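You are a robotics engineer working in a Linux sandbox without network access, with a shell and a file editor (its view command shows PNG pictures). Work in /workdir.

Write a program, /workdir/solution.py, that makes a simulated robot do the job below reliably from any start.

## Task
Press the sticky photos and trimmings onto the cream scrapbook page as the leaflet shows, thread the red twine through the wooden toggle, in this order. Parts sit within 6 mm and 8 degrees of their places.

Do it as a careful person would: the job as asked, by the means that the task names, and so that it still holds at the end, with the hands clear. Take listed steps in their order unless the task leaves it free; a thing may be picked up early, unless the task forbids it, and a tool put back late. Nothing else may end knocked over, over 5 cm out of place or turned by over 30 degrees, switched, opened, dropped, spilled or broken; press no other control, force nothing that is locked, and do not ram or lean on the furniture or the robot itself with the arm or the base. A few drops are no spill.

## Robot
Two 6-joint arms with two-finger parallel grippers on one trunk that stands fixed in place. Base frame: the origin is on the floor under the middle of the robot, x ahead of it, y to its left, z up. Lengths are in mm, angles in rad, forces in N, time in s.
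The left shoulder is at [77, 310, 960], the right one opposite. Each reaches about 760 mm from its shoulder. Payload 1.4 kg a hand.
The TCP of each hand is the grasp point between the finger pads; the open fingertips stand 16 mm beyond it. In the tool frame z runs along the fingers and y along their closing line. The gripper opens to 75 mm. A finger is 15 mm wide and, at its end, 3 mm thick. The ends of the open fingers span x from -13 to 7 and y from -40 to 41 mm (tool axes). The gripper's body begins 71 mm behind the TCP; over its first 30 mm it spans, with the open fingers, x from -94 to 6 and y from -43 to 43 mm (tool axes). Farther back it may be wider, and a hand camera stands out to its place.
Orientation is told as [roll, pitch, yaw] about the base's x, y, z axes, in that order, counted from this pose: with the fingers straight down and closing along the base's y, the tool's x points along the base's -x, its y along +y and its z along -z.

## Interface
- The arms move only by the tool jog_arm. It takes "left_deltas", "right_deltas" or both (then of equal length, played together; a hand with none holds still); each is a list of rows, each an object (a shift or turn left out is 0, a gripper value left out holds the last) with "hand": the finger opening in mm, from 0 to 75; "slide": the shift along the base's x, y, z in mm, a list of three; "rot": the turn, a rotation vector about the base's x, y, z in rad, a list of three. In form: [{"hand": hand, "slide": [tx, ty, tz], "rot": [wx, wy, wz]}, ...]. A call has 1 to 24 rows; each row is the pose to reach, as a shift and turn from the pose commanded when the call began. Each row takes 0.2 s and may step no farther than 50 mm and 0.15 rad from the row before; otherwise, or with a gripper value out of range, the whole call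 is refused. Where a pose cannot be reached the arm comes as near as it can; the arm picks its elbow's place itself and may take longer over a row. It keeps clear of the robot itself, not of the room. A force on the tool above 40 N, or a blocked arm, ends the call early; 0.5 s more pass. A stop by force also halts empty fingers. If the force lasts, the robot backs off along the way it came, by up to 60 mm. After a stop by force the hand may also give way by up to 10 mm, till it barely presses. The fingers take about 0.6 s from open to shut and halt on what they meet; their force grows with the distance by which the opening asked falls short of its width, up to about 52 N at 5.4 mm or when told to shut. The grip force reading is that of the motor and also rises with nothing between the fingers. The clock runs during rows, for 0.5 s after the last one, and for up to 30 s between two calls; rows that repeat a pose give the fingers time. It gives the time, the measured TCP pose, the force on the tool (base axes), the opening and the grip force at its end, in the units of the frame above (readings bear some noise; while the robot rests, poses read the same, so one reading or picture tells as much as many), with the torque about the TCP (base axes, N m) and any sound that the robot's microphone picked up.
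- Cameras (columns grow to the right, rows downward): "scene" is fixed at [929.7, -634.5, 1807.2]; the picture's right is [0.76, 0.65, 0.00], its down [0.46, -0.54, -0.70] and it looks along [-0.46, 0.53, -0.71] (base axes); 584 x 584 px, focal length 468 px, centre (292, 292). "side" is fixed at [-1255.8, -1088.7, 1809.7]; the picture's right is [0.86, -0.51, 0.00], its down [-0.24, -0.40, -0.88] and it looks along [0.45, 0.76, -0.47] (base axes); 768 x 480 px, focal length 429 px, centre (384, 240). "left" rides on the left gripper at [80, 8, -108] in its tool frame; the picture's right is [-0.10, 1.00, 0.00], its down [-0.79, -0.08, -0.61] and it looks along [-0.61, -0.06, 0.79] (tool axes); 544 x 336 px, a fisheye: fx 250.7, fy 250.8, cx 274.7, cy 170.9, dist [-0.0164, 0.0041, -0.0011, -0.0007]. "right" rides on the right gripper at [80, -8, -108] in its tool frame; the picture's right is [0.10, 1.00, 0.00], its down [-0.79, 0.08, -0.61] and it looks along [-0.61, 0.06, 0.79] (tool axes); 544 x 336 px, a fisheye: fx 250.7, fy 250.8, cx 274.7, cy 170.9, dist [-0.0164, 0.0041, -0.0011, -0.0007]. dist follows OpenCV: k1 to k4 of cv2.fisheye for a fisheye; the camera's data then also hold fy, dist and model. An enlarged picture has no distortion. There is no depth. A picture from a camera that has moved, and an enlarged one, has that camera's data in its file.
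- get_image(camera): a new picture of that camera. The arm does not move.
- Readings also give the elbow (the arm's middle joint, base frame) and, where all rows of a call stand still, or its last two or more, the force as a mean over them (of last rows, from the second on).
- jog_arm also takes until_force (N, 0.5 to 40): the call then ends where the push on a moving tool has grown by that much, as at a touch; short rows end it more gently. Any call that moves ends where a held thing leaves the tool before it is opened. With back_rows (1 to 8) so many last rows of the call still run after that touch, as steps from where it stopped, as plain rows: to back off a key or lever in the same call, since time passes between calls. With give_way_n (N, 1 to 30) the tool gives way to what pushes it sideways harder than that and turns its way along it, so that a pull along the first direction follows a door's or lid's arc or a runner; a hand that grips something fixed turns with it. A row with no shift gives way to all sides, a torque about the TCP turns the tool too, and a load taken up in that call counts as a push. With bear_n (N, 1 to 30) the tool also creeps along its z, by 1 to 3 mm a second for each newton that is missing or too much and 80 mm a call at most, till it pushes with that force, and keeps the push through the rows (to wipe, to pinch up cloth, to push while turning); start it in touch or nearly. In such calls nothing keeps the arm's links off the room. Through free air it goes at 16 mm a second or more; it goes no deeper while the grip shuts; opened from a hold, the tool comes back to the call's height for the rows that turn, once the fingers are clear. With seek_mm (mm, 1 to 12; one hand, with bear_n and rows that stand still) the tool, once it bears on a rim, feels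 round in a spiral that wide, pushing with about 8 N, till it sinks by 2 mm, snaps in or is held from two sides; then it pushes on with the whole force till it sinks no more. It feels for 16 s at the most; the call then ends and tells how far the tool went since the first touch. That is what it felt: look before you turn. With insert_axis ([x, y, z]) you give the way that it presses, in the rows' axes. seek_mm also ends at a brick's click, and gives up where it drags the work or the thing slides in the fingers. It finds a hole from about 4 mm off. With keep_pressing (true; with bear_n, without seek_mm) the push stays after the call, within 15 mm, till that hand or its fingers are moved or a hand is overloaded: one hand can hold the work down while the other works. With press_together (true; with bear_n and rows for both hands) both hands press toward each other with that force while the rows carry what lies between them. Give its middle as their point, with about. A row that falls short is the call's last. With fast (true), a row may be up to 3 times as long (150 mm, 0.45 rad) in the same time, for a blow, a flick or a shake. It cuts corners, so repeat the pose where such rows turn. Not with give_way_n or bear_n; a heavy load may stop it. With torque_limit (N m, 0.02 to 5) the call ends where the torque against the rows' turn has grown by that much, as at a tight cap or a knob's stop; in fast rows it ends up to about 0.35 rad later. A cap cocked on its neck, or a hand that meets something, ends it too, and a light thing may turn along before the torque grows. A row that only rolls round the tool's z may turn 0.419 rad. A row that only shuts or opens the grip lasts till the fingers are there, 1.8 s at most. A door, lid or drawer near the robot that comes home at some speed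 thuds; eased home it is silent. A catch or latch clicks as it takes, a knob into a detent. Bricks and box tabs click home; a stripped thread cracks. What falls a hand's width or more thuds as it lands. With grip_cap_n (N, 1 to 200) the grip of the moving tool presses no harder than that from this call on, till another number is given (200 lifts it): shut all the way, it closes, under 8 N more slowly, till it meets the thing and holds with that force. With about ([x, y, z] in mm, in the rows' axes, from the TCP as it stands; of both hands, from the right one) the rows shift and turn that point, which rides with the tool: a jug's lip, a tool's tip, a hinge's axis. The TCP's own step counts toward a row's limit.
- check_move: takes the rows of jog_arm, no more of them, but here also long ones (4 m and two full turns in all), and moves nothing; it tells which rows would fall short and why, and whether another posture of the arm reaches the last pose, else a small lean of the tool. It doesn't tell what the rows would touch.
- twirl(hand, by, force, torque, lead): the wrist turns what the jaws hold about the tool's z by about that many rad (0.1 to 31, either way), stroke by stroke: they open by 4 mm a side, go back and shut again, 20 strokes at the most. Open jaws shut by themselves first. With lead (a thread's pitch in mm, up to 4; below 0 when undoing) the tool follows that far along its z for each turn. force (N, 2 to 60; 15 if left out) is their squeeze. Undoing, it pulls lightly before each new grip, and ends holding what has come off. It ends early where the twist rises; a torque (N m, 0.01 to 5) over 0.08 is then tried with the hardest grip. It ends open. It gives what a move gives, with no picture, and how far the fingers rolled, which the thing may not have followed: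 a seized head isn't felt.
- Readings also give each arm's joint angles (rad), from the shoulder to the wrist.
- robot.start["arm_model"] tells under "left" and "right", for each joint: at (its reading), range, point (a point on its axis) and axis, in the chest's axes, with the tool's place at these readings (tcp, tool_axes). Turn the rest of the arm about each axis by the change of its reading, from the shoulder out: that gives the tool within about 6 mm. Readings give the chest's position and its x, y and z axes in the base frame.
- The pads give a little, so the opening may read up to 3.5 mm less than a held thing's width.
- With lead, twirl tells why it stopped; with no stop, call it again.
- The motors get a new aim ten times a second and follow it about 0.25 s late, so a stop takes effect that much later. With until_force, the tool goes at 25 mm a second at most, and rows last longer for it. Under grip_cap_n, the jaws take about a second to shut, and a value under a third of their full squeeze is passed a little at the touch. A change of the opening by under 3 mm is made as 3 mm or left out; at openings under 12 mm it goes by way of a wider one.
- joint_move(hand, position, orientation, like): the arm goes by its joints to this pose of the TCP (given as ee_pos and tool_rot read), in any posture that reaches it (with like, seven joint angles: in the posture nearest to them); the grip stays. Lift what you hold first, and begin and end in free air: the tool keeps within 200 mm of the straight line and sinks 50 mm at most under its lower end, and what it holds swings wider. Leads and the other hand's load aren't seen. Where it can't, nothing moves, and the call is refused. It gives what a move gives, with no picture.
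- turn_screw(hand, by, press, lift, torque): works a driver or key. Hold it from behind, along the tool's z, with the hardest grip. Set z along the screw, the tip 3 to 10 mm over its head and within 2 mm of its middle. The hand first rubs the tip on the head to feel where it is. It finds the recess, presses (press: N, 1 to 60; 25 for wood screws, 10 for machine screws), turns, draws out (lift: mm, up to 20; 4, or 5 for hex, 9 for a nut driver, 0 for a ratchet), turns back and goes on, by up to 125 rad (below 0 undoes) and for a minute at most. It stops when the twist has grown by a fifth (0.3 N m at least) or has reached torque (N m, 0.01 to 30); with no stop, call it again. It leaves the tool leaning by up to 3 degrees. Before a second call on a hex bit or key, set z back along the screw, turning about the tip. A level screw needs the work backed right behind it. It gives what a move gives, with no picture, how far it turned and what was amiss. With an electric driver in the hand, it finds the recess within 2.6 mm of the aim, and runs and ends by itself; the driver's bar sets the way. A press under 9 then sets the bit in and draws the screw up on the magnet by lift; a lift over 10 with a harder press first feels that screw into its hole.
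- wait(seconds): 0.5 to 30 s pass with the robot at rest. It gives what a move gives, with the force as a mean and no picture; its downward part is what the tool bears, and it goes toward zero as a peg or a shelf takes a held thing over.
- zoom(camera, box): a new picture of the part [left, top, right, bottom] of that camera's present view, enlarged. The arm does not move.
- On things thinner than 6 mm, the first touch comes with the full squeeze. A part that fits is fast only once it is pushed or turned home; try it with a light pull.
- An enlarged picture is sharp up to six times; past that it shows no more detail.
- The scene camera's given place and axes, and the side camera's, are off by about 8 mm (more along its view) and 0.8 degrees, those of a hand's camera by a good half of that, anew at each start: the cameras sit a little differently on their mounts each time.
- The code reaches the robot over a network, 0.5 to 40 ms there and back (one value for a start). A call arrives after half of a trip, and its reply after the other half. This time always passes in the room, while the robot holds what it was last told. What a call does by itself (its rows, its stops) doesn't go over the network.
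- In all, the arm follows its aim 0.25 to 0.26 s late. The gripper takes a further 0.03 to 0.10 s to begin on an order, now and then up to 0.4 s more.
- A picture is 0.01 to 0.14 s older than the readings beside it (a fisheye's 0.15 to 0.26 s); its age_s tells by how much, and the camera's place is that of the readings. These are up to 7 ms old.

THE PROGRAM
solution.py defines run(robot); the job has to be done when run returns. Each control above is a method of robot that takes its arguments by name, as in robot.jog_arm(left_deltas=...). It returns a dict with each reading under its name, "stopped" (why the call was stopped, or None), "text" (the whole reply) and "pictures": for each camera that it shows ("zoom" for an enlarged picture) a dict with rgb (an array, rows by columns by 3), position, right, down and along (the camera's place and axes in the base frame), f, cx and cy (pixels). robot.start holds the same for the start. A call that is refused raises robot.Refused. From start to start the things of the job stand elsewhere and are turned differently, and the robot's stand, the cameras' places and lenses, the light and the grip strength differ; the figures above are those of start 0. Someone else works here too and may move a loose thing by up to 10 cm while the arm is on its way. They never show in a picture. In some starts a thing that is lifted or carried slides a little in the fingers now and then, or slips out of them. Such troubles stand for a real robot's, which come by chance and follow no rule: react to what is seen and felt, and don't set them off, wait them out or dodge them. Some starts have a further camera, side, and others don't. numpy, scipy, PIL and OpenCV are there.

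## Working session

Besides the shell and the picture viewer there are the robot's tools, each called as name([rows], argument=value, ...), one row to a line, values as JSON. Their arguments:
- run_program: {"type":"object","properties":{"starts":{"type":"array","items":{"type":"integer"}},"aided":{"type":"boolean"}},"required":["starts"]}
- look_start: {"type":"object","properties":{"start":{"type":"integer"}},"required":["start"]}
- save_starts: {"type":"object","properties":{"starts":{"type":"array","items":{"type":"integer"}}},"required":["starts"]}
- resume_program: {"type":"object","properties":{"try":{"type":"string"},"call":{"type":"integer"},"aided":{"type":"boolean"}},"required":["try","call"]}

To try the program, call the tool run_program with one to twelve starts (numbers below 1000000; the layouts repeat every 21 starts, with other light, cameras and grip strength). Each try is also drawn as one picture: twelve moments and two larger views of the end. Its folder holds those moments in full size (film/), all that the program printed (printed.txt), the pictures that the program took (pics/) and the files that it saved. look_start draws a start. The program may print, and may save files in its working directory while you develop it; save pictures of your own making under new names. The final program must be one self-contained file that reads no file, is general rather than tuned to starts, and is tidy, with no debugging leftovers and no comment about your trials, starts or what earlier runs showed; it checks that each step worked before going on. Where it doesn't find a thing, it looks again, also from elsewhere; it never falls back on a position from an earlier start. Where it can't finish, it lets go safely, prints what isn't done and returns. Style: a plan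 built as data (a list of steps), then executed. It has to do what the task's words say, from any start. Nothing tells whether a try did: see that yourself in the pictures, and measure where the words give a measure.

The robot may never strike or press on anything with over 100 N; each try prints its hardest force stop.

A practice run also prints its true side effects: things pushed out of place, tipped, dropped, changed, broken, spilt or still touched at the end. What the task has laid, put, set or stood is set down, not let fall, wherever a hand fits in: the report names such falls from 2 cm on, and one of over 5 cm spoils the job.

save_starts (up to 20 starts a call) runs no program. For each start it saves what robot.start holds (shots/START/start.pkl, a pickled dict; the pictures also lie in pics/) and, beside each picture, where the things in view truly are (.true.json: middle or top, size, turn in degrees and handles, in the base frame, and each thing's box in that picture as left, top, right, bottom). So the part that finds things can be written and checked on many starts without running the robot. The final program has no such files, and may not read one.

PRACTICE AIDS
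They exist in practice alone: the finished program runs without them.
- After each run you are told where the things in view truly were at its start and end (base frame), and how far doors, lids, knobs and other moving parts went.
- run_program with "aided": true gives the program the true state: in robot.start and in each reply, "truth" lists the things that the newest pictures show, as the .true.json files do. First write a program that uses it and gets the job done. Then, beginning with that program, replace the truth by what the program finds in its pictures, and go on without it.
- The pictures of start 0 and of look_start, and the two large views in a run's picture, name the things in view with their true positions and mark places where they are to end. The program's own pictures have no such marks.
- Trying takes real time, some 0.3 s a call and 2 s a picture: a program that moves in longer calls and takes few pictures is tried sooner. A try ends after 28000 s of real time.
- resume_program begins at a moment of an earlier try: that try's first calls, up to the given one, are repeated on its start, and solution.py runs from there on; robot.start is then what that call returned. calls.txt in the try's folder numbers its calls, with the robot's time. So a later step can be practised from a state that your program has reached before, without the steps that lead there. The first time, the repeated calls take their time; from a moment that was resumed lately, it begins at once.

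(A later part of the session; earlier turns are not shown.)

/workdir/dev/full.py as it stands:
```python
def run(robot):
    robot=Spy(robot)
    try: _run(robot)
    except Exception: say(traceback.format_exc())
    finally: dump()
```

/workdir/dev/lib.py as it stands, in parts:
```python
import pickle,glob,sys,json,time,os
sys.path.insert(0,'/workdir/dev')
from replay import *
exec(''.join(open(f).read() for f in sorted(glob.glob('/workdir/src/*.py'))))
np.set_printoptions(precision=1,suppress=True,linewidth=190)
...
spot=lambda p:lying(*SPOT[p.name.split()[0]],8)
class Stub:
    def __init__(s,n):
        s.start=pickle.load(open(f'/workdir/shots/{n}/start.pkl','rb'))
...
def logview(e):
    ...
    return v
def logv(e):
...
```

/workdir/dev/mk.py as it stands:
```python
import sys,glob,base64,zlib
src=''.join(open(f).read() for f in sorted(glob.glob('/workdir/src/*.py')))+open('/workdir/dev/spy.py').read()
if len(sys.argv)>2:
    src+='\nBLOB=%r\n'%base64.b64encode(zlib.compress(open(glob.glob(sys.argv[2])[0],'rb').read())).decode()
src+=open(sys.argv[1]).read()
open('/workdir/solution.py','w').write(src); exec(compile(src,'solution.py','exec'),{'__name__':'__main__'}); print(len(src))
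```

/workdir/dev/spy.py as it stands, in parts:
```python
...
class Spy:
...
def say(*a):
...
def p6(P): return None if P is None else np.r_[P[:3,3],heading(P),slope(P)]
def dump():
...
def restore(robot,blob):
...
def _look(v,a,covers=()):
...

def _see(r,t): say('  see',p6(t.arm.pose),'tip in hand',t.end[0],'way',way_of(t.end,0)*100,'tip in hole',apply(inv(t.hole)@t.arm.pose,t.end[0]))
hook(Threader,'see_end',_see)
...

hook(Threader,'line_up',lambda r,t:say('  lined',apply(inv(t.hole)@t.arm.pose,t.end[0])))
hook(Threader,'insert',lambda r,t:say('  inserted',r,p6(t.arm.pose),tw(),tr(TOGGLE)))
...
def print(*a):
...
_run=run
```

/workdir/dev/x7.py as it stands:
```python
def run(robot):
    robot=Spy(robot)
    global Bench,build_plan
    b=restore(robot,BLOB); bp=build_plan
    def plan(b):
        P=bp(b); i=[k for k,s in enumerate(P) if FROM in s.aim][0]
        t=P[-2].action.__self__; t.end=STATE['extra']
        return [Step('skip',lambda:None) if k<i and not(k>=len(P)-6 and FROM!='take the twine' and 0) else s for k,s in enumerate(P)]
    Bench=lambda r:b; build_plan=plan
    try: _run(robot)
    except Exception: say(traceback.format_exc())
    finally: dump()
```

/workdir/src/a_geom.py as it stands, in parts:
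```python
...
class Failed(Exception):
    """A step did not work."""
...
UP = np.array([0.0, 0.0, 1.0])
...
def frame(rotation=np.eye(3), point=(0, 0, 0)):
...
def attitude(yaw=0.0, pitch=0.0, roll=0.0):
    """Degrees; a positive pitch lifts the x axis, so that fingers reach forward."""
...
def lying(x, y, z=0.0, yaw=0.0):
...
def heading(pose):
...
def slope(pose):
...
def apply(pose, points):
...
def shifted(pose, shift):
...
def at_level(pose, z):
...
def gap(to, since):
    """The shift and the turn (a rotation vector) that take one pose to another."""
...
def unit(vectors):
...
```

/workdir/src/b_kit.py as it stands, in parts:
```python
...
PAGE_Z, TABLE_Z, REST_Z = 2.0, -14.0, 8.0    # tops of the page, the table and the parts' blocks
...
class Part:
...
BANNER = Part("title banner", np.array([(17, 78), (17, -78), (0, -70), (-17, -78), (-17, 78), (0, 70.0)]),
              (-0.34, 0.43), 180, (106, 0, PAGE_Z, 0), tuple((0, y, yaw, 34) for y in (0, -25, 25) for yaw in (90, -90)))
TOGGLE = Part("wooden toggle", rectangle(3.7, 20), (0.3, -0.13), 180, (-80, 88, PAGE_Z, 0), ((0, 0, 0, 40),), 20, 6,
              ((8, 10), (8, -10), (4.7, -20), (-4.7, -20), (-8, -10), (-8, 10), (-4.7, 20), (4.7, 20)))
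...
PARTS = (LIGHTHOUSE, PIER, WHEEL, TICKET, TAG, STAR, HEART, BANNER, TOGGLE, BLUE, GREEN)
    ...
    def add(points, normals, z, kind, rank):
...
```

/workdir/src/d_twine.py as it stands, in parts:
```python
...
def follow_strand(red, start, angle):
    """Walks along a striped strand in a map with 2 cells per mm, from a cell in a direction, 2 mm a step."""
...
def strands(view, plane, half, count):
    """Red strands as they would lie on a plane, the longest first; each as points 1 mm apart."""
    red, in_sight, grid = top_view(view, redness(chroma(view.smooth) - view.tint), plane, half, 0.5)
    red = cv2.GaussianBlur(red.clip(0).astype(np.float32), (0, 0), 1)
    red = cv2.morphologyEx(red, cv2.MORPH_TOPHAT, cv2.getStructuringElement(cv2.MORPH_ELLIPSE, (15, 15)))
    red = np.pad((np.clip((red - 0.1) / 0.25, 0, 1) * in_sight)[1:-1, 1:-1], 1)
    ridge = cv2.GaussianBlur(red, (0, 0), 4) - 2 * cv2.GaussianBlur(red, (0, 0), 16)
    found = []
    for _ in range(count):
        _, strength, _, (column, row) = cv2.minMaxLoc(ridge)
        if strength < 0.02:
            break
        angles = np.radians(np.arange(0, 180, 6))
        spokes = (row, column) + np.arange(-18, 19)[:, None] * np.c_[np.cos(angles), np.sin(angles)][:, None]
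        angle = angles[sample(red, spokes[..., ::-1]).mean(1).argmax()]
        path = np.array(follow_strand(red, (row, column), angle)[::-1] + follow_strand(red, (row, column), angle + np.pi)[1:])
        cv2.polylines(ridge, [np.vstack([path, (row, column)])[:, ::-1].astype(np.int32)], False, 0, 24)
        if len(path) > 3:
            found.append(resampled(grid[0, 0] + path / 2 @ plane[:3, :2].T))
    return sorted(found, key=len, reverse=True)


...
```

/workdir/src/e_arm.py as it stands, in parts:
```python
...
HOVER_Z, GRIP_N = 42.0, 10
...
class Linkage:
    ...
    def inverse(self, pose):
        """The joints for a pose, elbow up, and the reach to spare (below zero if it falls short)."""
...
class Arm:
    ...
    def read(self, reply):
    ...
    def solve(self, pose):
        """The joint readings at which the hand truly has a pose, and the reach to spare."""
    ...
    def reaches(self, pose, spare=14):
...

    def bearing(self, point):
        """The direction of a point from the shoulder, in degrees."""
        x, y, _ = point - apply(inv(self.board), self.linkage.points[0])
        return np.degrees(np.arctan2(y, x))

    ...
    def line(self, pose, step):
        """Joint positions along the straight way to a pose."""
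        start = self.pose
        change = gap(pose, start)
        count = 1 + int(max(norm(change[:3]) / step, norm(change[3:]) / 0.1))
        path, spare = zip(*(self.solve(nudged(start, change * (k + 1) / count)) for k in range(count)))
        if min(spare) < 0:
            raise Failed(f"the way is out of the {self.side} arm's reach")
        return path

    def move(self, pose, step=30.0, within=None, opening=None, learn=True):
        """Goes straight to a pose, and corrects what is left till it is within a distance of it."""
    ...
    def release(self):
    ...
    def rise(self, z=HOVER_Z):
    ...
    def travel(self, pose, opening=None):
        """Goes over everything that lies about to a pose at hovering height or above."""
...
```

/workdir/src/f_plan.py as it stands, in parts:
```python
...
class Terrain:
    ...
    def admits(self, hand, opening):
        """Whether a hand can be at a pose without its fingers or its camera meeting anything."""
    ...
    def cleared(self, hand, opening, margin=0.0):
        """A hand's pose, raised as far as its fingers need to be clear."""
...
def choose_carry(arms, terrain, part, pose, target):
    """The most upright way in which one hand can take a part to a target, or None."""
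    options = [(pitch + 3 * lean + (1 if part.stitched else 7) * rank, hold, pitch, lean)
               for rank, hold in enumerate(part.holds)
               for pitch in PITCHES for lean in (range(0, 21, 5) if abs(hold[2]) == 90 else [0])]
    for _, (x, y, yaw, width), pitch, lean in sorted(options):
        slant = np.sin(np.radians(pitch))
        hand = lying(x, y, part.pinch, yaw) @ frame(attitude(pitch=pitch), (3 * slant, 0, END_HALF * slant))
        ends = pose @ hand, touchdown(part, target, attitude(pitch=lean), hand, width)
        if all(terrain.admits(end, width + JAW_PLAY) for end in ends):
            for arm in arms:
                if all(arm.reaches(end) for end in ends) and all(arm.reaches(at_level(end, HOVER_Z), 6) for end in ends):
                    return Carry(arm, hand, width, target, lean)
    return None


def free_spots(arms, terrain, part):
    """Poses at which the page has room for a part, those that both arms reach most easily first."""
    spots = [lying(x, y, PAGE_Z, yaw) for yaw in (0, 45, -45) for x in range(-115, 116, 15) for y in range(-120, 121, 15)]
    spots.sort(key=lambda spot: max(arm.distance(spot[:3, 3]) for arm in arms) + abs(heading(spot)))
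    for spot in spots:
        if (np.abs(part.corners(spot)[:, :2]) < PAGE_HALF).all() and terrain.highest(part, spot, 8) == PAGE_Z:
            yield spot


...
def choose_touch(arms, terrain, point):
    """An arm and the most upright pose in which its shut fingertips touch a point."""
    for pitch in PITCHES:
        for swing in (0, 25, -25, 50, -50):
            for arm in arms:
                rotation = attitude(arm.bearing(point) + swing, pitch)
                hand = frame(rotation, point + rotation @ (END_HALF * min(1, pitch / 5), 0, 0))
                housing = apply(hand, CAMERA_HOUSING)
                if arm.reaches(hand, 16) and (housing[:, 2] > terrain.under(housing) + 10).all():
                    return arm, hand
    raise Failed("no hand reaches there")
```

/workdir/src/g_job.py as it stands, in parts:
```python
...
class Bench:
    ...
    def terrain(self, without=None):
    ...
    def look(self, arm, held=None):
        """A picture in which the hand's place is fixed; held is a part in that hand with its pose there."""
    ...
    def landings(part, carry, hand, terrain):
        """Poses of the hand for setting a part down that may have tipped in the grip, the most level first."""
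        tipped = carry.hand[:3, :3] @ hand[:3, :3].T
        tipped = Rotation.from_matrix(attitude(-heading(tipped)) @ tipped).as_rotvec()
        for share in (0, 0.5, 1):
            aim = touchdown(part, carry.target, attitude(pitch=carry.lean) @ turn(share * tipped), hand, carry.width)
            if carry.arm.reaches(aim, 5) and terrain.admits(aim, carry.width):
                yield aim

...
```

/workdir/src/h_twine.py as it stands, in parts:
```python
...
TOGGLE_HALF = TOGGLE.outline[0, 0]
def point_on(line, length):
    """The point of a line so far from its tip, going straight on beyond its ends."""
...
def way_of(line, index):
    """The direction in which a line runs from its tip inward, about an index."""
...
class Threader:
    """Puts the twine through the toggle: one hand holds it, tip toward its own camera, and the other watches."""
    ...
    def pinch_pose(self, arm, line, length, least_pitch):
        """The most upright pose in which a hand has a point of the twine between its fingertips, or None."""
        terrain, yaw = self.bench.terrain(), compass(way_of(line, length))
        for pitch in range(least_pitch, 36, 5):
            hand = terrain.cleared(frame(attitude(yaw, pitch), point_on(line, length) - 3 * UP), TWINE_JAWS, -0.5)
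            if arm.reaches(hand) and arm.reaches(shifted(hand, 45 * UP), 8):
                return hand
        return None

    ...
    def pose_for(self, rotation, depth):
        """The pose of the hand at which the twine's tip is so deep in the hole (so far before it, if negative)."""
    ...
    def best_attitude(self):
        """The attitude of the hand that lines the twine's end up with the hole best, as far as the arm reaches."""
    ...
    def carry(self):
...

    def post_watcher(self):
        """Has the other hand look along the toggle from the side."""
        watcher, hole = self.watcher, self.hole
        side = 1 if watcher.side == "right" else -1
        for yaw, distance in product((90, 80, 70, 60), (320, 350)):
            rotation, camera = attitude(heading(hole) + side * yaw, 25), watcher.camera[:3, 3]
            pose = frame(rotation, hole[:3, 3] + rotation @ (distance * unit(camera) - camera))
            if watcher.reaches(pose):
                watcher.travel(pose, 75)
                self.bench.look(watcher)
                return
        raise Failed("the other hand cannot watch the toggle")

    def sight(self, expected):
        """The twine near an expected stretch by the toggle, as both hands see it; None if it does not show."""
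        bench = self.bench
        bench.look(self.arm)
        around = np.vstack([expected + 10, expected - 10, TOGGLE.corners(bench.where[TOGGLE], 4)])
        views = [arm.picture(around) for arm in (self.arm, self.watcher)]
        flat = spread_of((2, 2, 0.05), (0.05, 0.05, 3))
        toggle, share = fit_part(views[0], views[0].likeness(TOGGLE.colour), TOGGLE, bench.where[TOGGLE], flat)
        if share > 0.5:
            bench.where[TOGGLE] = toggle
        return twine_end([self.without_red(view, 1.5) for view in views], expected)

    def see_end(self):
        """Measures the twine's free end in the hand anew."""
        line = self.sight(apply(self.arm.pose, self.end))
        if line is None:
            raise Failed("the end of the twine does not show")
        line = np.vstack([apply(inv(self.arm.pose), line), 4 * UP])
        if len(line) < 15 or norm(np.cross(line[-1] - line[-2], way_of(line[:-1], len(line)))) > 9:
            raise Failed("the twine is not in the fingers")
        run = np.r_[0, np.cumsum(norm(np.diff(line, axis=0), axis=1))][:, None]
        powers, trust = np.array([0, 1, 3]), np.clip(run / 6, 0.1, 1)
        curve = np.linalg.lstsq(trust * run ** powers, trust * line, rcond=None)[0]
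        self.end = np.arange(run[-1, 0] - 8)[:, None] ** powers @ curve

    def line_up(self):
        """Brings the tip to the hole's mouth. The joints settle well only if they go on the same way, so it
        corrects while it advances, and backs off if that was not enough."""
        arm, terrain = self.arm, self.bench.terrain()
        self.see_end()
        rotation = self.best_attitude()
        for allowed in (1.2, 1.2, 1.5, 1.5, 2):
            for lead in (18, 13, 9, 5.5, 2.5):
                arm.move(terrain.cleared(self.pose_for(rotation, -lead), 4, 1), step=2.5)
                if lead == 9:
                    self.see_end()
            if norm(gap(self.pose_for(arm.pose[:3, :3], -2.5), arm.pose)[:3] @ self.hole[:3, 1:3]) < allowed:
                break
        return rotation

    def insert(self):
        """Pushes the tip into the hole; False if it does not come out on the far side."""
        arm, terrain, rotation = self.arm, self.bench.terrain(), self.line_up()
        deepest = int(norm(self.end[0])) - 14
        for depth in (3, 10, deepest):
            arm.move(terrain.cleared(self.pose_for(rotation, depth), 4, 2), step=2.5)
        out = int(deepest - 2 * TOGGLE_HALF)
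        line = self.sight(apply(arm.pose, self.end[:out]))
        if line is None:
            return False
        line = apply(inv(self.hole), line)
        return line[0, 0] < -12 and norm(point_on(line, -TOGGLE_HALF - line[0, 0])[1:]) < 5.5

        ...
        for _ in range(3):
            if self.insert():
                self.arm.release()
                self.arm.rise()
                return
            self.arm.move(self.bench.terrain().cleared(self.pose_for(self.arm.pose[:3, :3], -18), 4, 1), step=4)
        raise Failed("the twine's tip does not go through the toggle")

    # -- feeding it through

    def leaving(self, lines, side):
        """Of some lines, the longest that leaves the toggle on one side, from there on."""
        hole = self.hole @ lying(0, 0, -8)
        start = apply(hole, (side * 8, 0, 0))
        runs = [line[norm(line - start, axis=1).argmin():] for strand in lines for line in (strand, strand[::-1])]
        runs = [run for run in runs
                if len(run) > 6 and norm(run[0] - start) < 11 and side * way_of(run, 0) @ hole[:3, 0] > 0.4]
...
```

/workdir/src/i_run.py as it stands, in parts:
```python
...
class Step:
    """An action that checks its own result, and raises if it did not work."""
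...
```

```bash
cd /workdir && cat > dev/t29.py <<'E'
exec(open('dev/lib.py').read())
exec(open('dev/spy.py').read().split('def _look(')[0])
import base64,zlib
b=restore(None,base64.b64encode(zlib.compress(open(glob.glob('runs/032_start15/cp_547*')[0],'rb').read())))
a=b.arms[0]; C=pickle.load(open('runs/032_start15/calls.pkl','rb'))
print(np.degrees(a.linkage.limits).T)
for n,k,kw,r in C[555:]:
    if 'left_ee_pos' in r:
        a.read(r); j,s=a.linkage.inverse(a.reading); print(n,k,p6(a.pose),np.degrees(j),'%.1f'%s,'hover %.1f'%a.solve(at_level(a.pose,42))[1], 'reach' in r['text'])
E
python dev/t29.py
```

```text
[[-148.  -88.    2.  -88.    2. -118.]
 [ 173.  118.  175.   88.  178.  118.]]
556 jog_arm [-75.1 310.8   7.2  -0.3  14.7] [  1.4  25.1 124.8  20.   90.1   4.4] 223.9 hover 92.0 False
557 jog_arm [-75.3 309.9  33.9  -0.3  15.1] [  1.6  20.7 123.4  25.5  90.2   4.6] 218.7 hover 91.2 False
558 jog_arm [ -86.1 -104.9   39.6   -3.8   14.7] [53.4 66.9 39.5 67.3 99.9 51.6] 13.0 hover 12.5 False
559 wait [ -86.1 -104.9   39.6   -3.8   14.7] [53.4 66.9 39.5 67.3 99.9 51.6] 13.0 hover 12.5 False
562 jog_arm [ -87.4 -104.6   17.9   -3.9   12.3] [53.2 73.6 31.2 71.6 98.9 51.7] 6.0 hover 1.8 False
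563 wait [ -88.  -104.8   17.7   -4.    12.3] [53.2 73.3 31.8 71.2 98.9 51.6] 6.4 hover 2.2 False
564 wait [ -88.  -104.7   17.6   -4.    12.3] [53.2 73.2 31.9 71.1 98.9 51.6] 6.5 hover 2.3 False
565 jog_arm [ -88.1 -104.8   14.    -4.2   12.2] [53.3 74.6 30.  72.  99.  51.6] 5.2 hover 0.5 False
566 wait [ -88.1 -104.8   14.    -4.2   12.2] [53.3 74.6 30.  72.  99.  51.6] 5.2 hover 0.5 False
569 jog_arm [ -87.6 -106.3   12.1   -3.9   11.7] [53.  74.7 30.3 71.4 98.1 51.5] 5.4 hover 0.4 False
570 wait [ -87.5 -106.3   12.2   -3.9   11.7] [53.  74.7 30.2 71.4 98.1 51.5] 5.3 hover 0.4 False
571 jog_arm [ -87.3 -106.    12.4   -4.2   11.9] [53.  73.5 32.5 69.9 98.1 51.2] 6.9 hover 2.0 False
572 wait [ -87.4 -105.8   12.2   -4.2   11.8] [53.  73.9 31.8 70.4 98.1 51.2] 6.4 hover 1.4 False
573 jog_arm [ -88.4 -105.8   12.3   -4.3   11.5] [53.  74.1 31.4 70.8 97.8 51.1] 6.1 hover 1.2 False
574 wait [ -88.3 -105.8   12.3   -4.2   11.5] [53.  74.1 31.4 70.8 97.8 51.2] 6.1 hover 1.2 False
575 jog_arm [ -87.1 -105.9   12.3   -4.    11.7] [52.9 73.8 31.9 70.3 97.9 51.3] 6.5 hover 1.6 False
576 wait [ -87.  -105.8   12.3   -4.    11.7] [52.9 73.8 31.9 70.3 97.9 51.3] 6.5 hover 1.6 False
577 jog_arm [ -86.6 -106.4   11.4   -4.1   11.6] [52.9 75.1 29.5 71.6 97.9 51.2] 4.9 hover -0.2 False
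578 jog_arm [ -86.1 -109.5   11.6   -3.8   11.8] [52.8 74.2 31.3 69.9 97.3 51.4] 6.0 hover 1.0 False
579 jog_arm [ -89.3 -105.6   24.8   -4.    10.8] [52.8 75.6 25.5 75.7 97.3 51.4] 2.7 hover -0.4 False
580 wait [ -89.2 -105.6   24.9   -4.    10.8] [52.8 75.7 25.4 75.8 97.3 51.4] 2.7 hover -0.4 False
```

```bash
cd /workdir && python - <<'E'
def sub(f,a,b):
    s=open('src/'+f).read(); assert s.count(a)==1,(f,a,s.count(a)); open('src/'+f,'w').write(s.replace(a,b))
sub('e_arm.py','if min(spare) < 0:','if min(spare) < -8:')
sub('g_job.py','if carry.arm.reaches(aim, 5) and terrain.admits(aim, carry.width):','if carry.arm.works_at(aim, 8) and terrain.admits(aim, carry.width):')
sub('e_arm.py','''    def bearing(self, point):''','''    def works_at(self, pose, spare=14):
        """Whether it reaches a pose, and the hovering height above that."""
        return self.reaches(pose, spare) and self.reaches(at_level(pose, HOVER_Z), spare / 2)

    def bearing(self, point):''')
sub('f_plan.py','''                if all(arm.reaches(end) for end in ends) and all(arm.reaches(at_level(end, HOVER_Z), 6) for end in ends):''','''                if all(arm.works_at(end) for end in ends):''')
sub('f_plan.py','''                if arm.reaches(hand, 16) and (housing''','''                if arm.works_at(hand, 16) and (housing''')
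sub('h_twine.py','''            if arm.reaches(hand) and arm.reaches(shifted(hand, 45 * UP), 8):''','''            if arm.works_at(hand):''')
sub('f_plan.py','''    spots = [lying(x, y, PAGE_Z, yaw) for yaw in (0, 45, -45) for x in range(-115, 116, 15) for y in range(-120, 121, 15)]
''','''    spots = [lying(x, y, PAGE_Z, yaw) for yaw, x, y in product((0, 45, -45), range(-115, 116, 15), range(-120, 121, 15))]
''')
sub('f_plan.py','''    spots = [lying(x, y, PAGE_Z, yaw) for yaw, x, y in product((0, 45, -45), range(-115, 116, 15), range(-120, 121, 15))]
''','''    places = product((0, 45, -45), range(-115, 116, 15), range(-120, 121, 15))
    spots = [lying(x, y, PAGE_Z, yaw) for yaw, x, y in places]
''')
sub('b_kit.py','''(106, 0, PAGE_Z, 0), tuple((0, y, yaw, 34) for y in (0, -25, 25) for yaw in (90, -90)))''','''(106, 0, PAGE_Z, 0),
              tuple((0, y, yaw, 34) for y in (0, -25, 25) for yaw in (90, -90)))''')
sub('d_twine.py','''        path = np.array(follow_strand(red, (row, column), angle)[::-1] + follow_strand(red, (row, column), angle + np.pi)[1:])
''','''        forth, back = (follow_strand(red, (row, column), angle + half_turn) for half_turn in (0, np.pi))
        path = np.array(forth[::-1] + back[1:])
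''')
open('dev/x7.py','w').write('''def run(robot):
    robot=Spy(robot)
    global Bench,build_plan,PARTS
    b=restore(robot,BLOB); bp=build_plan
    if ONLY: PARTS=ONLY
    def plan(b):
        P=bp(b); i=[k for k,s in enumerate(P) if FROM in s.aim][0]; seen=set()
        t=P[-2].action.__self__; t.end=STATE['extra']
        def once(s):
            def f():
                if s in seen: s.action(*s.arguments)
                seen.add(s)
            return Step(s.aim,f,(),s.back)
        return [once(s) if k<i else s for k,s in enumerate(P)]
    Bench=lambda r:b; build_plan=plan
    try: _run(robot)
    except Exception: say(traceback.format_exc())
    finally: dump()
''')
E
ls runs/025_start4/cp*; (echo "ONLY=(WHEEL,TOGGLE); FROM='before threading'"; cat dev/x7.py) > dev/cur.py; python dev/mk.py dev/cur.py 'runs/025_start4/cp_*wooden*'; timeout 500 python dev/t15.py | tail -40 | cut -c1-200
```

```text
runs/025_start4/cp_135_wooden.pkl
runs/025_start4/cp_176_took.pkl
runs/025_start4/cp_76_wheel.pkl
115345
0.2586348056793213
15 [445. -20. 754.]
    lighthou l hold(1,0,0) p30 l0 z15 | press r 0
    pier pho r hold(0,0,0) p5 l0 z9 | press r 5
    big whee l hold(1,0,0) p10 l0 z15 | press l 0
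    fair tic r hold(0,0,90) p0 l0 z9 | press l 0
    journali r hold(0,2,90) p0 l0 z16 | press r 0
    yellow s r hold(1,-2,18) p10 l0 z9 | press r 15
    pink hea r hold(7,0,0) p0 l0 z9 -> (-115,15,0) l hold(8,0,0) p20 l0 z9 | press l 15
    title ba l hold(0,-2,-90) p35 l5 z9 | press r 25
    wooden t l hold(0,0,0) p0 l0 z2 | press l 0
    blue but l hold(0,0,50) p0 l0 z22 | press r 0
    green bu r hold(0,0,0) p0 l0 z17 | press l 0
0.863640546798706
17 [ 395. -120.  754.]
    lighthou l hold(0,0,0) p0 l0 z28 -> (-85,105,0) r hold(0,0,0) p0 l0 z2 | press r 0
    pier pho r hold(0,0,0) p0 l0 z9 | press r 0
    big whee l hold(0,0,0) p5 l0 z15 | press r 0
    fair tic r hold(0,0,0) p0 l0 z9 | press r 0
    journali r hold(0,2,90) p0 l0 z16 | press r 0
    yellow s r hold(1,-2,18) p0 l0 z9 | press r 0
    pink hea r hold(8,0,0) p15 l0 z9 | press r 15
    title ba r hold(0,1,90) p25 l0 z9 | press r 0
    wooden t l hold(0,0,0) p0 l0 z2 | press l 0
    blue but r hold(1,1,50) p20 l0 z22 | press r 0
    green bu r hold(0,0,0) p0 l0 z17 | press r 0
0.5575923919677734
19 [ 445. -170.  754.]
    lighthou l hold(1,0,0) p10 l0 z28 -> (-85,105,0) r hold(0,0,0) p0 l0 z2 | press r 0
    pier pho r hold(0,0,0) p5 l0 z9 | press r 0
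    big whee l hold(1,0,0) p25 l0 z15 | press r 0
    fair tic r hold(0,0,90) p0 l0 z9 | press r 0
    journali r hold(0,2,-90) p0 l0 z16 | press r 0
    yellow s r hold(1,-2,18) p5 l0 z9 | press r 5
    pink hea r hold(8,0,0) p20 l0 z9 | press r 20
    title ba r hold(0,1,90) p25 l0 z9 | press r 10
    wooden t l hold(0,0,0) p0 l0 z2 | press r 0
    blue but r hold(0,1,50) p15 l0 z22 | press r 0
    green bu r hold(0,0,0) p0 l0 z17 | press r 0
0.5594909191131592
```

resume_program(try="025_start4", call=135, aided=true)

```text
start 4: the program ran to its end; ended at 348 s after 170 calls; force stops 0; side effects: none; picture: runs/033_start4/film.png
truly, at the start (base frame, mm): big wheel photo middle [595.0, 95.0, 766.0], turned -90.0 degrees; pier photo middle [595.0, -335.0, 766.0], turned -90.0 degrees; lighthouse photo middle [595.0, 190.0, 766.0], turned -90.0 degrees; title banner middle [500.0, 150.0, 766.0], turned -90.0 degrees; journaling tag middle [405.0, -420.0, 766.0], turned -90.0 degrees; fair ticket middle [610.0, -430.0, 766.0], turned -90.0 degrees; pink heart middle [534.0, -425.0, 766.0], turned -90.0 degrees; yellow star middle [492.0, -335.0, 766.0], turned -90.0 degrees; stitched green button middle [405.0, -325.0, 766.0], turned -90.0 degrees; stitched blue button middle [420.0, 190.0, 766.0], turned -90.0 degrees; wooden toggle middle [420.0, 100.0, 772.0], turned -90.0 degrees; red twine middle [612.0, 362.0, 745.0]; scrapbook page middle [495.0, -120.0, 755.0], turned -90.0 degrees; black project board middle [495.0, -120.0, 751.0], turned -90.0 degrees
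truly, at the end (base frame, mm): big wheel photo middle [510.0, -29.0, 759.0], turned -84.0 degrees; pier photo middle [595.0, -335.0, 766.0], turned -90.0 degrees; lighthouse photo middle [595.0, 190.0, 766.0], turned -90.0 degrees; title banner middle [500.0, 150.0, 766.0], turned -90.0 degrees; journaling tag middle [405.0, -420.0, 766.0], turned -90.0 degrees; fair ticket middle [610.0, -430.0, 766.0], turned -90.0 degrees; pink heart middle [534.0, -425.0, 766.0], turned -90.0 degrees; yellow star middle [492.0, -335.0, 766.0], turned -90.0 degrees; stitched green button middle [405.0, -325.0, 766.0], turned -90.0 degrees; stitched blue button middle [420.0, 190.0, 766.0], turned -90.0 degrees; wooden toggle middle [413.0, -32.0, 766.0], turned -90.0 degrees; red twine middle [447.0, -8.0, 763.0]; scrapbook page middle [495.0, -120.0, 755.0], turned -90.0 degrees; black project board middle [495.0, -120.0, 751.0], turned -90.0 degrees
Could not put the twine's tip through the toggle: the end of the twine does not show
The page is finished and the twine is threaded.
```

```bash
cd /workdir && cat runs/033_start4/trace.txt | cut -c1-260
```

```text
   3   162   rest big wheel photo [15.8 91.4  2.   6.   0. ] true [16. 90.  5.  6.  0.]
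   3   162   rest wooden toggle [-81.8  87.6   2.    0.9   0. ] true [-82.  88.  12.   0.   0.]
   3   162 REVIEWED [('wheel', array([ 2., -2., -0.,  0.])), ('wooden', array([-2.,  0.,  0.,  0.]))]
   7   166   strands [212] [ 66.1 466.5  -9.   65.  500.1  -9. ]
  11   169   strands [212] [ 65.4 466.6  -9.   65.  499.6  -9. ]
  20   174   end (53, array([ 66.8, 466.4, -13.2,  91. , 465. ,  -3.5, 116.5, 463.4,  -7.7])) exp [ 65.4 466.6  -9.  118.1 463.2  -9. ]
  31   187   pinch [106.9 464.1  -7.5  -3.8  15. ] got [106.2 463.9  -9.1  -3.7  14.8] 0.0 [-2.9 -0.4  0.4]
  31   187 took left [106.2 463.9  -9.1  -3.7  14.8] [-39.2  -0.1   6.2  -6.5   0.2   7.8] (array([117., 485.,  -9.]), np.float64(-3.0), array([ 66., 497.,  67., 464., 160., 480., 154., 504.]))
  32   188   att [ -5.   0. -30.]
  43   206   end None exp [-53.9  90.5  24.7 -21.2  88.6  26.1]
  43   206 PRINT Could not put the twine's tip through the toggle: the end of the twine does not show
  43   206 Traceback (most recent call last):
  File "solution.py", line 1641, in run
    step.action(*step.arguments)
    ~~~~~~~~~~~^^^^^^^^^^^^^^^^^
  File "solution.py", line 1693, in g
    r=f(*a,**k); after(r,*a,**k); return r
  File "solution.py", line 1552, in pass_through
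    if self.insert():
       ~~~~~~~~~~~^^
  File "solution.py", line 1693, in g
    r=f(*a,**k); after(r,*a,**k); return r
  File "solution.py", line 1536, in insert
    arm, terrain, rotation = self.arm, self.bench.terrain(), self.line_up()
                                                             ~~~~~~~~~~~~^^
  File "solution.py", line 1693, in g
    r=f(*a,**k); after(r,*a,**k); return r
  File "solution.py", line 1523, in line_up
    self.see_end()
    ~~~~~~~~~~~~^^
  File "solution.py", line 1693, in g
    r=f(*a,**k); after(r,*a,**k); return r
  File "solution.py", line 1510, in see_end
    raise Failed("the end of the twine does not show")
<run_path>.Failed: the end of the twine does not show

  52   219   strands [106, 43, 6] [ 30.3 125.8   7.  -50.   67.3   7. ]
  56   221   strands [111, 43, 7] [ 30.6 125.6   7.  -54.   64.5   7. ]
  64   226   end (52, array([-53.5,  65. ,   3.1, -32.6,  78.5,   9.7,  -8.6,  83.9,  11.1])) exp [-54.   64.5   7.   -6.6  85.6   7. ]
  74   237   pinch [-17.5  82.7  10.    9.7  15. ] got [-16.8  83.5  11.3   9.7  15.1] 0.0 [-1.1 -0.9  1.2]
  74   237 took right [-16.8  83.5  11.3   9.7  15.1] [-40.1 -12.1   2.3  -9.5  -1.    1.9] (array([  7., 135.,   6.]), np.float64(11.0), array([-54.,  65., -54.,  65.,  27., 232.,  27., 232.]))
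  75   239   att [-25.   0.   0.]
  85   250   end (35, array([-52.2,  70.7,   3.8, -39.2,  77.8,  12.3, -24.3,  84.3,  17.2])) exp [-54.7  89.1  19.3 -22.3  86.4  18.9]
  85   250   see [-15.2  84.   16.3 -24.5   0.6] tip in hand [-28.  -28.1 -12.2] way [48.8 74.  46.3] tip in hole [ 29.6 -18.8  -9.8]
  85   250   att [-45.   0.   0.]
  94   258   end (36, array([-65.2,  85.9,  11.1, -50.2,  89. ,  20.7, -33.9,  89.9,  25.7])) exp [-67.3  88.5  14.2 -35.6  91.3  28.1]
  94   258   see [-26.5  86.7  25.6 -45.4   0.2] tip in hand [-26.7 -28.7 -14. ] way [44.1 75.8 48. ] tip in hole [16.1 -3.4 -2.2]
  98   263   lined [ 6.9 -0.6  0.8]
 108   272   end (20, array([-101.6,   85. ,    2.4,  -93.3,   86. ,    7.4,  -86.3,   88.3,   12.2])) exp [-102.2   84.5    3.1  -86.5   88.3   11.7]
 108   272   inserted True [-62.3  85.1  16.8 -45.    0.1] (array([-23., 123.,   8.]), np.float64(17.0), array([-101.,   85.,  -55.,   81.,   19.,  209.,   19.,  209.])) [-82.  88.  12.   0.   0.]
 115   283   strands [80, 72, 24] [ -6.5 107.4   6.  -71.9  89.4   6. ]
 115   283   sides [86, 20] [array([-78.1,  88.2, -36. ,  87.7,  -6.6, 107.9]), array([ -85.5,   88.3,  -95.1,   91. , -104.3,   91.2])] (array([-23., 124.,   7.]), np.float64(12.0), array([-104.,   91.,  -56.,   83.,   19.,  209.,   19.,  209.])) [-82.  88.  
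 137   307   pinch [-38.9  87.2   1.9  10.5   5. ] got [-39.2  88.    3.2  10.4   4.9] 0.2 [-0.1  0.1  3. ]
 145   316   strands [96, 37] [ -6.7 130.3   6.  -69.   85.3   6. ]
 145   316   sides [105, 38] [array([-78. ,  88.5, -26.5,  88.8,  -6.7, 130.3]), array([ -85.5,   88.1, -101.5,   96.6, -119.3,   98.8])] (array([-36., 119.,   7.]), np.float64(13.0), array([-119.,   99.,  -74.,   85.,   14.,  198.,   14.,  198.])) [-82.  88. 
 155   328   pinch [-38.3  86.5   1.9   4.8   5. ] got [-38.7  88.    3.9   4.9   4.9] 0.0 [0.3 0.6 2.8]
 163   337   strands [97, 55] [-10.5 130.3   6.  -69.7  84.7   6. ]
 163   337   sides [106, 53] [array([-78. ,  88.4, -27.6,  83.7, -10.5, 130.3]), array([ -85.5,   88.2, -101.8,  107.2, -126.5,  113.3])] (array([-48., 112.,   9.]), np.float64(15.0), array([-130.,  115.,  -87.,   90.,  -19.,   99.,    6.,  180.])) [-82.  88. 
 165   340   rest big wheel photo [15.4 91.5  2.   5.9  0. ] true [15. 91.  5.  6.  0.]
 165   340   rest wooden toggle [-82.1  87.9   2.    0.8   0. ] true [-82.  88.  12.   0.   0.]
 165   340 REVIEWED [('wheel', array([ 1., -1., -0.,  0.])), ('wooden', array([-2.,  0.,  0.,  0.]))]
 169   345   strands [97, 55, 13] [ -9.2 130.2   6.  -69.8  84.8   6. ]
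 169   345   sides [106, 53] [array([-78. ,  88.4, -27.6,  83.7,  -9.3, 130.2]), array([ -85.5,   88.2, -101.8,  107.1, -126.6,  113.4])] (array([-48., 112.,   9.]), np.float64(15.0), array([-130.,  115.,  -87.,   90.,  -19.,   99.,    6.,  180.])) [-82.  88. 
 170   348 PRINT The page is finished and the twine is threaded.
```

```bash
cd /workdir && python dev/show.py 033 end,strands 400 5 0-170
```

```text
(no output)
```

View /workdir/pics/s.png

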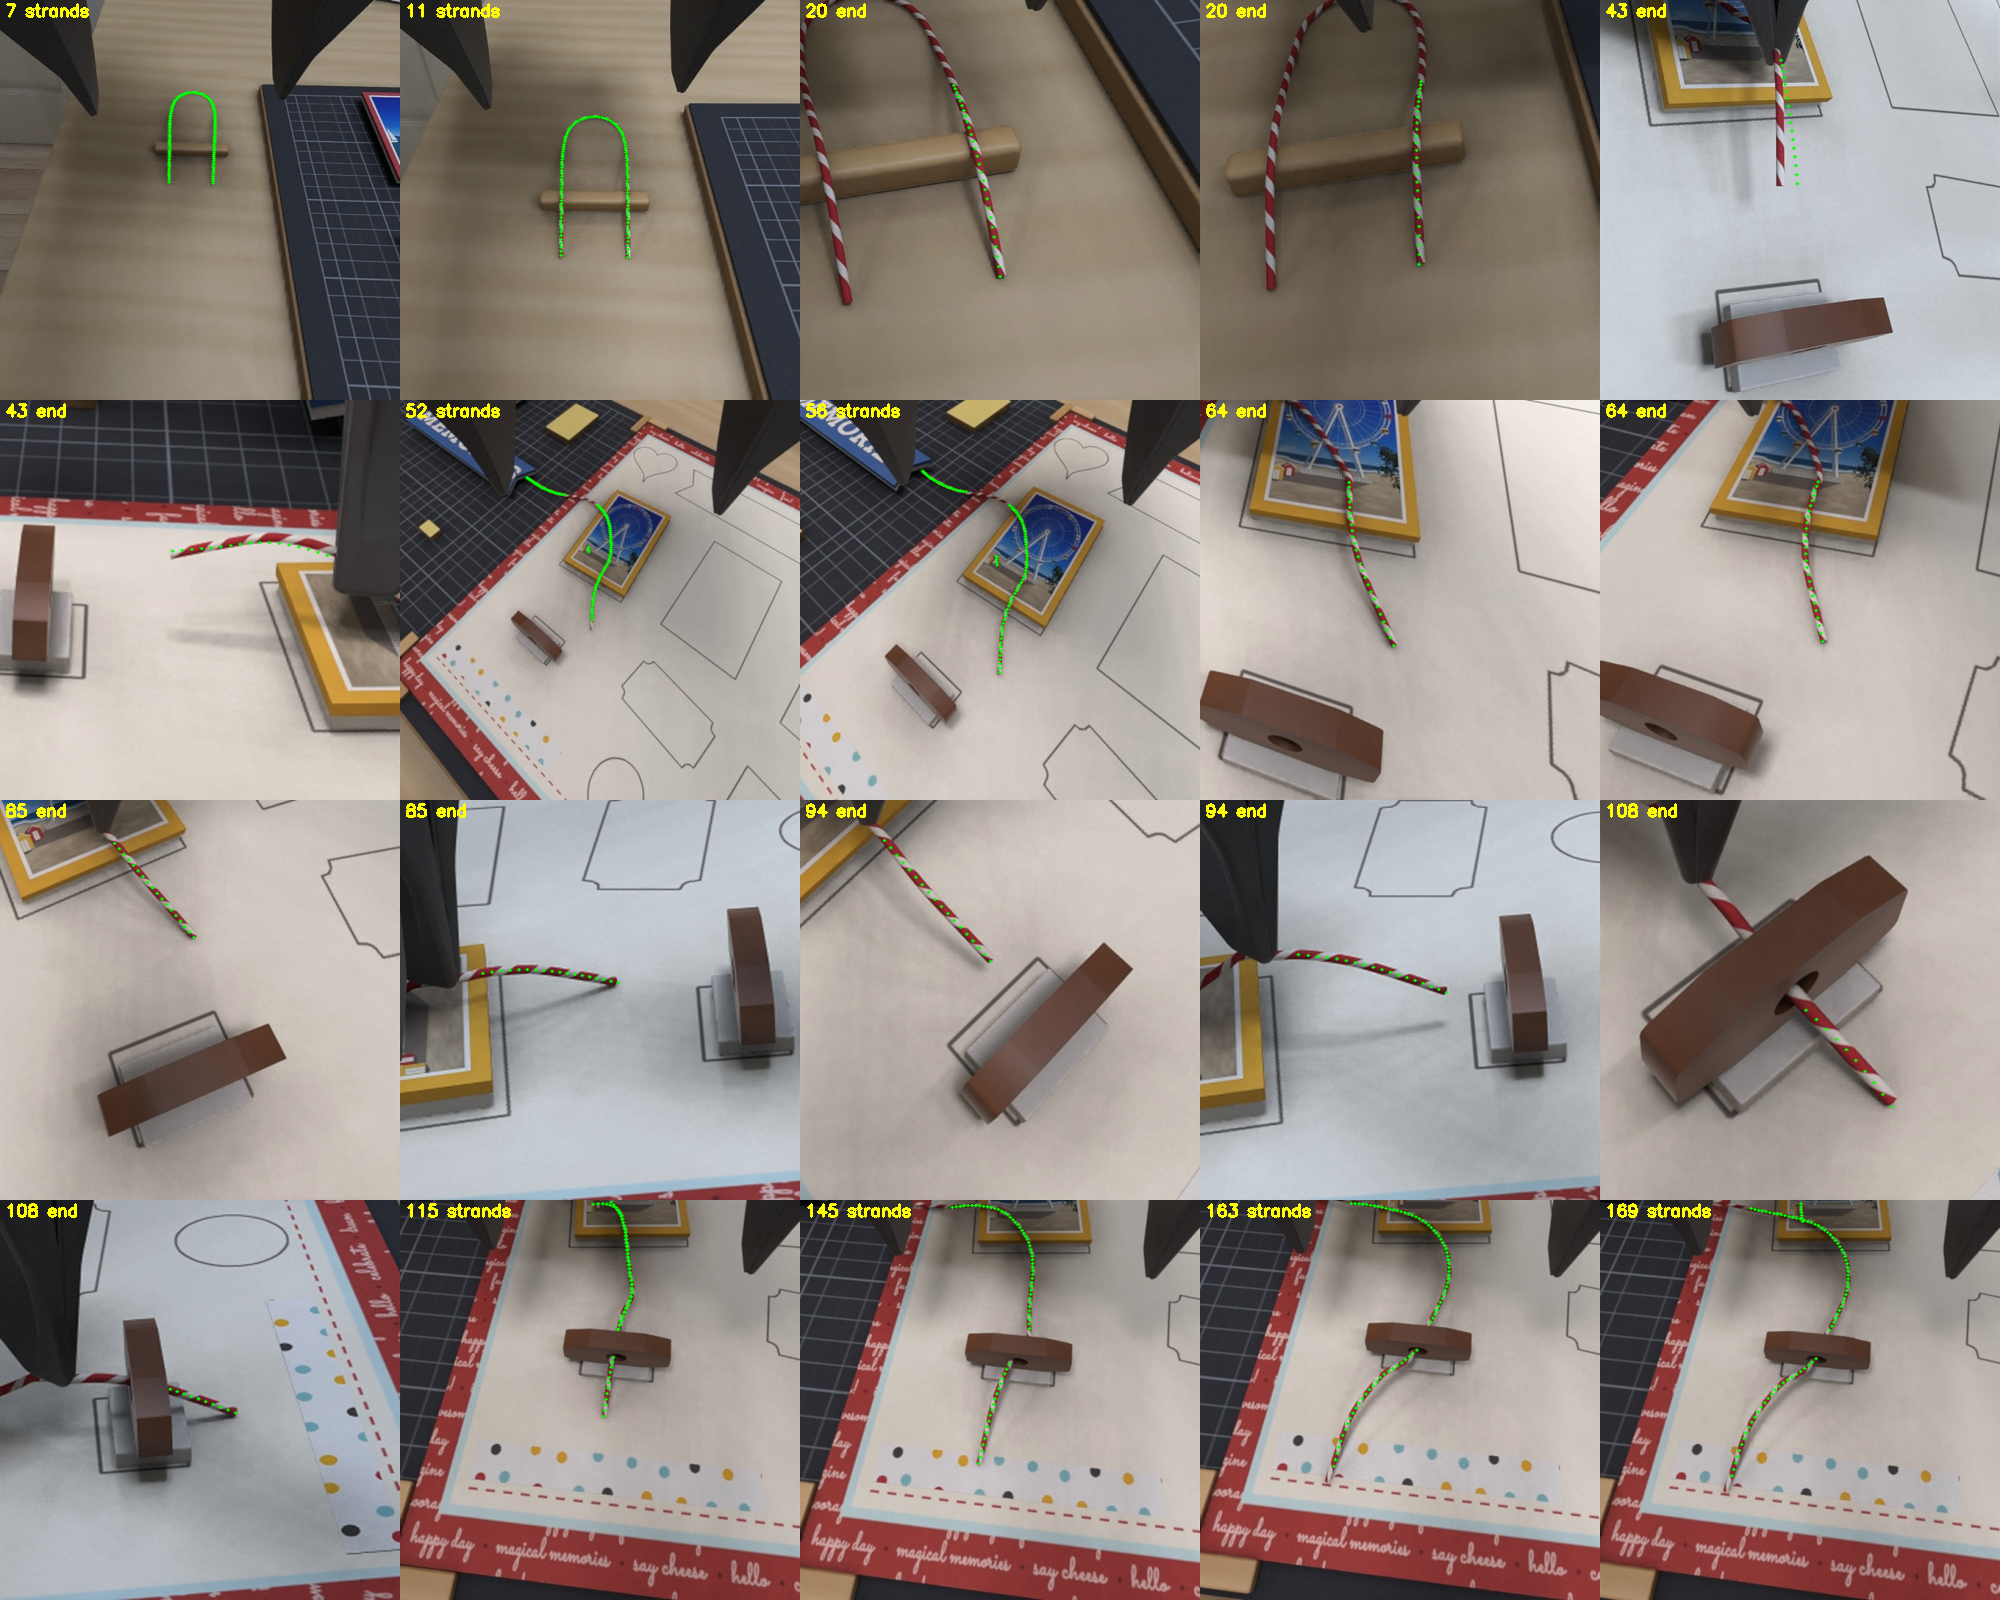

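```bash
cd /workdir && python - <<'E'
s=open('src/h_twine.py').read()
a=s.index('    def post_watcher('); b=s.index('    def sight(')
s=s[:a]+'''    def post_watcher(self, pitch):
        """Has the other hand look along the toggle from the side; False if it does not reach."""
        watcher, hole = self.watcher, self.hole
        side = 1 if watcher.side == "right" else -1
        for yaw, distance in product((90, 80, 70, 60), (320, 350)):
            rotation, camera = attitude(heading(hole) + side * yaw, pitch), watcher.camera[:3, 3]
            pose = frame(rotation, hole[:3, 3] + rotation @ (distance * unit(camera) - camera))
            if watcher.reaches(pose):
                watcher.travel(pose, 75)
                return self.bench.look(watcher).located
        return False

'''+s[b:]
a=s.index('    def see_end('); b=s.index('    # -- feeding it through')
s=s[:a]+'''    def see_end(self):
        """Measures the twine's free end anew; False if no twine is seen to run into the fingers."""
        line = self.sight(apply(self.arm.pose, self.end))
        if line is None or len(line) < 15:
            return False
        line = np.vstack([apply(inv(self.arm.pose), line), 4 * UP])
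        if norm(np.cross(line[-1] - line[-2], way_of(line[:-1], len(line)))) > 9:
            return False
        run = np.r_[0, np.cumsum(norm(np.diff(line, axis=0), axis=1))][:, None]
        powers, trust = np.array([0, 1, 3]), np.clip(run / 6, 0.1, 1)
        curve = np.linalg.lstsq(trust * run ** powers, trust * line, rcond=None)[0]
        self.end = np.arange(run[-1, 0] - 8)[:, None] ** powers @ curve
        return True

    def advance(self, rotation, depths, clearance):
        terrain = self.bench.terrain()
        for depth in depths:
            self.arm.move(terrain.cleared(self.pose_for(rotation, depth), 4, clearance), step=2.5)

    def line_up(self, rotation):
        """Brings the tip to the hole's mouth; False if the twine does not show. The joints settle well only if
        they go on the same way, so it corrects while it advances, and backs off if that was not enough."""
        for allowed in (1.2, 1.2, 1.5, 1.5, 2):
            self.advance(rotation, (-18, -13, -9), 1)
            if not self.see_end():
                return False
            self.advance(rotation, (-5.5, -2.5), 1)
            miss = gap(self.pose_for(self.arm.pose[:3, :3], -2.5), self.arm.pose)[:3]
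            if norm(miss @ self.hole[:3, 1:3]) < allowed:
                break
        return True

    def insert(self):
        """Pushes the tip into the hole; False if it does not come out on the far side."""
        rotation = self.best_attitude()
        if not self.line_up(rotation):
            return False
        deepest = int(norm(self.end[0])) - 14
        self.advance(rotation, (3, 10, deepest), 2)
        line = self.sight(apply(self.arm.pose, self.end[:int(deepest - 2 * TOGGLE_HALF)]))
        if line is None:
            return False
        line = apply(inv(self.hole), line)
        return line[0, 0] < -12 and norm(point_on(line, -TOGGLE_HALF - line[0, 0])[1:]) < 5.5

    def pass_through(self):
        """Carries the twine to the toggle, and lets go of it once its tip is seen on the far side."""
        self.carry()
        for pitch in (12, 0, 20):
            if self.post_watcher(pitch) and self.see_end():
                if self.insert():
                    self.arm.release()
                    self.arm.rise()
                    return
                self.advance(self.arm.pose[:3, :3], (-18,), 1)
        raise Failed("the twine's tip does not go through the toggle")

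'''+s[b:]
open('src/h_twine.py','w').write(s)
s=open('dev/spy.py').read()
s=s.replace("def _see(r,t): say('  see',","def _see(r,t): say('  see',r,").replace("lambda r,t:say('  lined',","lambda r,t,a:say('  lined',r,")
open('dev/spy.py','w').write(s)
E
sed -n 1,14p dev/t15.py | cut -c1-220
```

```text
exec(open('dev/lib.py').read())
for n in(0,1,2,5,6,7,15,17,19):
    r=Stub(n); arms=[Arm(r,s) for s in('left','right')]
    for a in arms: a.board=frame(point=r.page)
    W={p:spot(p) for p in PARTS}; print(n,r.page); t=time.time()
    for p in PARTS:
        out=[]
        for k in range(3):
            T=Terrain([(q,W[q]) for q in PARTS if q is not p])
            try: c=choose_route(arms,T,p,W[p])
            except Failed as e: out.append(str(e)); W[p]=p.target; break
            out.append('%s hold(%.0f,%.0f,%.0f) p%.0f l%d z%.0f'%(c.arm.side[0],*c.hand[:2,3],heading(c.hand),slope(c.hand),c.lean,T.highest(p,W[p],8,c.target))); W[p]=c.target
            if np.allclose(c.target,p.target): break
            out.append('-> (%.0f,%.0f,%.0f)'%(*c.target[:2,3],heading(c.target)))
```

```bash
cd /workdir && cat > dev/t30.py <<'E'
exec(open('dev/lib.py').read())
for n in(0,1,2,5,6,7,15,17,19):
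    r=Stub(n); b=Bench(r)
    for a in b.arms: a.board=frame(point=r.page)
    b.where={p:p.target for p in PARTS}; t=Threader(b); print(n,r.page)
    s=np.arange(34.); t.end=np.c_[-39.5+s*.97,0*s,5+8*np.sin(s/34*2.6)*.5]
    for t.arm,t.watcher in(b.arms,b.arms[::-1]):
        t.arm.joints=t.arm.solve(frame(attitude(0,15),(107,464 if t.arm.side=='left' else 0,38)))[0]
        try: R=t.best_attitude(); att=Rotation.from_matrix(R).as_euler('ZYX',degrees=True)
        except Failed: att=None
        w=t.watcher; side=1 if w.side=='right' else -1; out=[]
        for pitch in(12,0,20):
            ok=[(y,d) for y,d in product((90,80,70,60),(320,350)) for R,c in [(attitude(side*y,pitch),w.camera[:3,3])] if w.reaches(frame(R,t.hole[:3,3]+R@(d*unit(c)-c)))]
            out.append(ok[:1])
        print('   holder',t.arm.side,att,'watch',out)
    arm=min(b.arms,key=lambda a:a.distance(t.hole[:3,3]))
    print('   feed',arm.side,[(p,ro) for p in range(0,31,5) for ro in(0,15,-15) if arm.reaches(t.hole@frame(attitude(0,p,ro),(10,0,50)),6)][:3],
      [None if h is None else p for near in [np.c_[-76+np.arange(60.),88+np.zeros(60),3.5+np.zeros(60)]] for h in [t.pinch_pose(arm,near,36,5)] for p in [None if h is None else (slope(h).round(),h[2,3].round())]],
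      'take',[(slope(h).round() if h is not None else None) for h in [t.pinch_pose(b.arms[0],np.c_[66+np.arange(60.),465+np.zeros(60),-9+np.zeros(60)],42,15)]])
E
python dev/t30.py | sed 's/np.float64//g'
```

```text
0 [ 495. -120.  754.]
   holder left [ -5.  -5. -20.] watch [[(90, 320)], [(90, 320)], [(90, 320)]]
   holder right [-5. -5.  0.] watch [[(90, 320)], [(60, 320)], [(90, 320)]]
   feed right [(0, 0), (0, 15), (5, 0)] [((5.0), (2.0))] take [(20.0)]
1 [ 495. -170.  754.]
   holder left [ -0.  -5. -30.] watch [[(90, 320)], [(90, 320)], [(90, 320)]]
   holder right [ 0. -5.  0.] watch [[(90, 320)], [], [(90, 320)]]
   feed right [(0, 0), (0, 15), (0, -15)] [((5.0), (2.0))] take [(20.0)]
2 [ 445. -120.  754.]
   holder left [ 0. -5.  0.] watch [[(90, 320)], [(90, 320)], [(90, 320)]]
   holder right [ 0. -5.  0.] watch [[(90, 320)], [(90, 320)], [(90, 320)]]
   feed right [(0, 0), (0, 15), (0, -15)] [((5.0), (2.0))] take [(15.0)]
5 [445. -70. 754.]
   holder left [ 0. -5.  0.] watch [[(90, 320)], [(90, 320)], [(90, 320)]]
   holder right [ 0. -5.  0.] watch [[(90, 320)], [(90, 320)], [(90, 320)]]
   feed left [(0, 0), (0, 15), (0, -15)] [((5.0), (2.0))] take [(15.0)]
6 [ 445. -220.  754.]
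   holder left [  5.  -5. -20.] watch [[(90, 320)], [(90, 320)], [(90, 320)]]
   holder right [ 0. -5.  0.] watch [[(90, 320)], [], [(90, 320)]]
   feed right [(0, 0), (0, 15), (0, -15)] [((5.0), (2.0))] take [(15.0)]
7 [ 395. -220.  754.]
   holder left [  5.  -5. -10.] watch [[(90, 320)], [(90, 320)], [(90, 320)]]
   holder right [ 0. -5.  0.] watch [[(90, 320)], [], [(90, 320)]]
   feed right [(0, 0), (0, 15), (0, -15)] [((5.0), (2.0))] take [(15.0)]
15 [445. -20. 754.]
   holder left [ 0. -5.  0.] watch [[(90, 320)], [(90, 320)], [(90, 320)]]
   holder right [ 0. -5. 10.] watch [[(90, 320)], [(90, 320)], [(90, 320)]]
   feed left [(0, 0), (0, 15), (0, -15)] [((5.0), (2.0))] take [(15.0)]
17 [ 395. -120.  754.]
   holder left [ 0. -5.  0.] watch [[(90, 320)], [(90, 320)], [(90, 320)]]
   holder right [ 0. -5.  0.] watch [[(90, 320)], [(90, 320)], [(90, 320)]]
   feed right [(0, 0), (0, 15), (0, -15)] [((5.0), (2.0))] take [(15.0)]
19 [ 445. -170.  754.]
   holder left [  5.  -5. -10.] watch [[(90, 320)], [(90, 320)], [(90, 320)]]
   holder right [ 0. -5.  0.] watch [[(90, 320)], [(70, 320)], [(90, 320)]]
   feed right [(0, 0), (0, 15), (0, -15)] [((5.0), (2.0))] take [(15.0)]
```

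```bash
cd /workdir && python dev/mk.py dev/full.py
```

```text
90179
```

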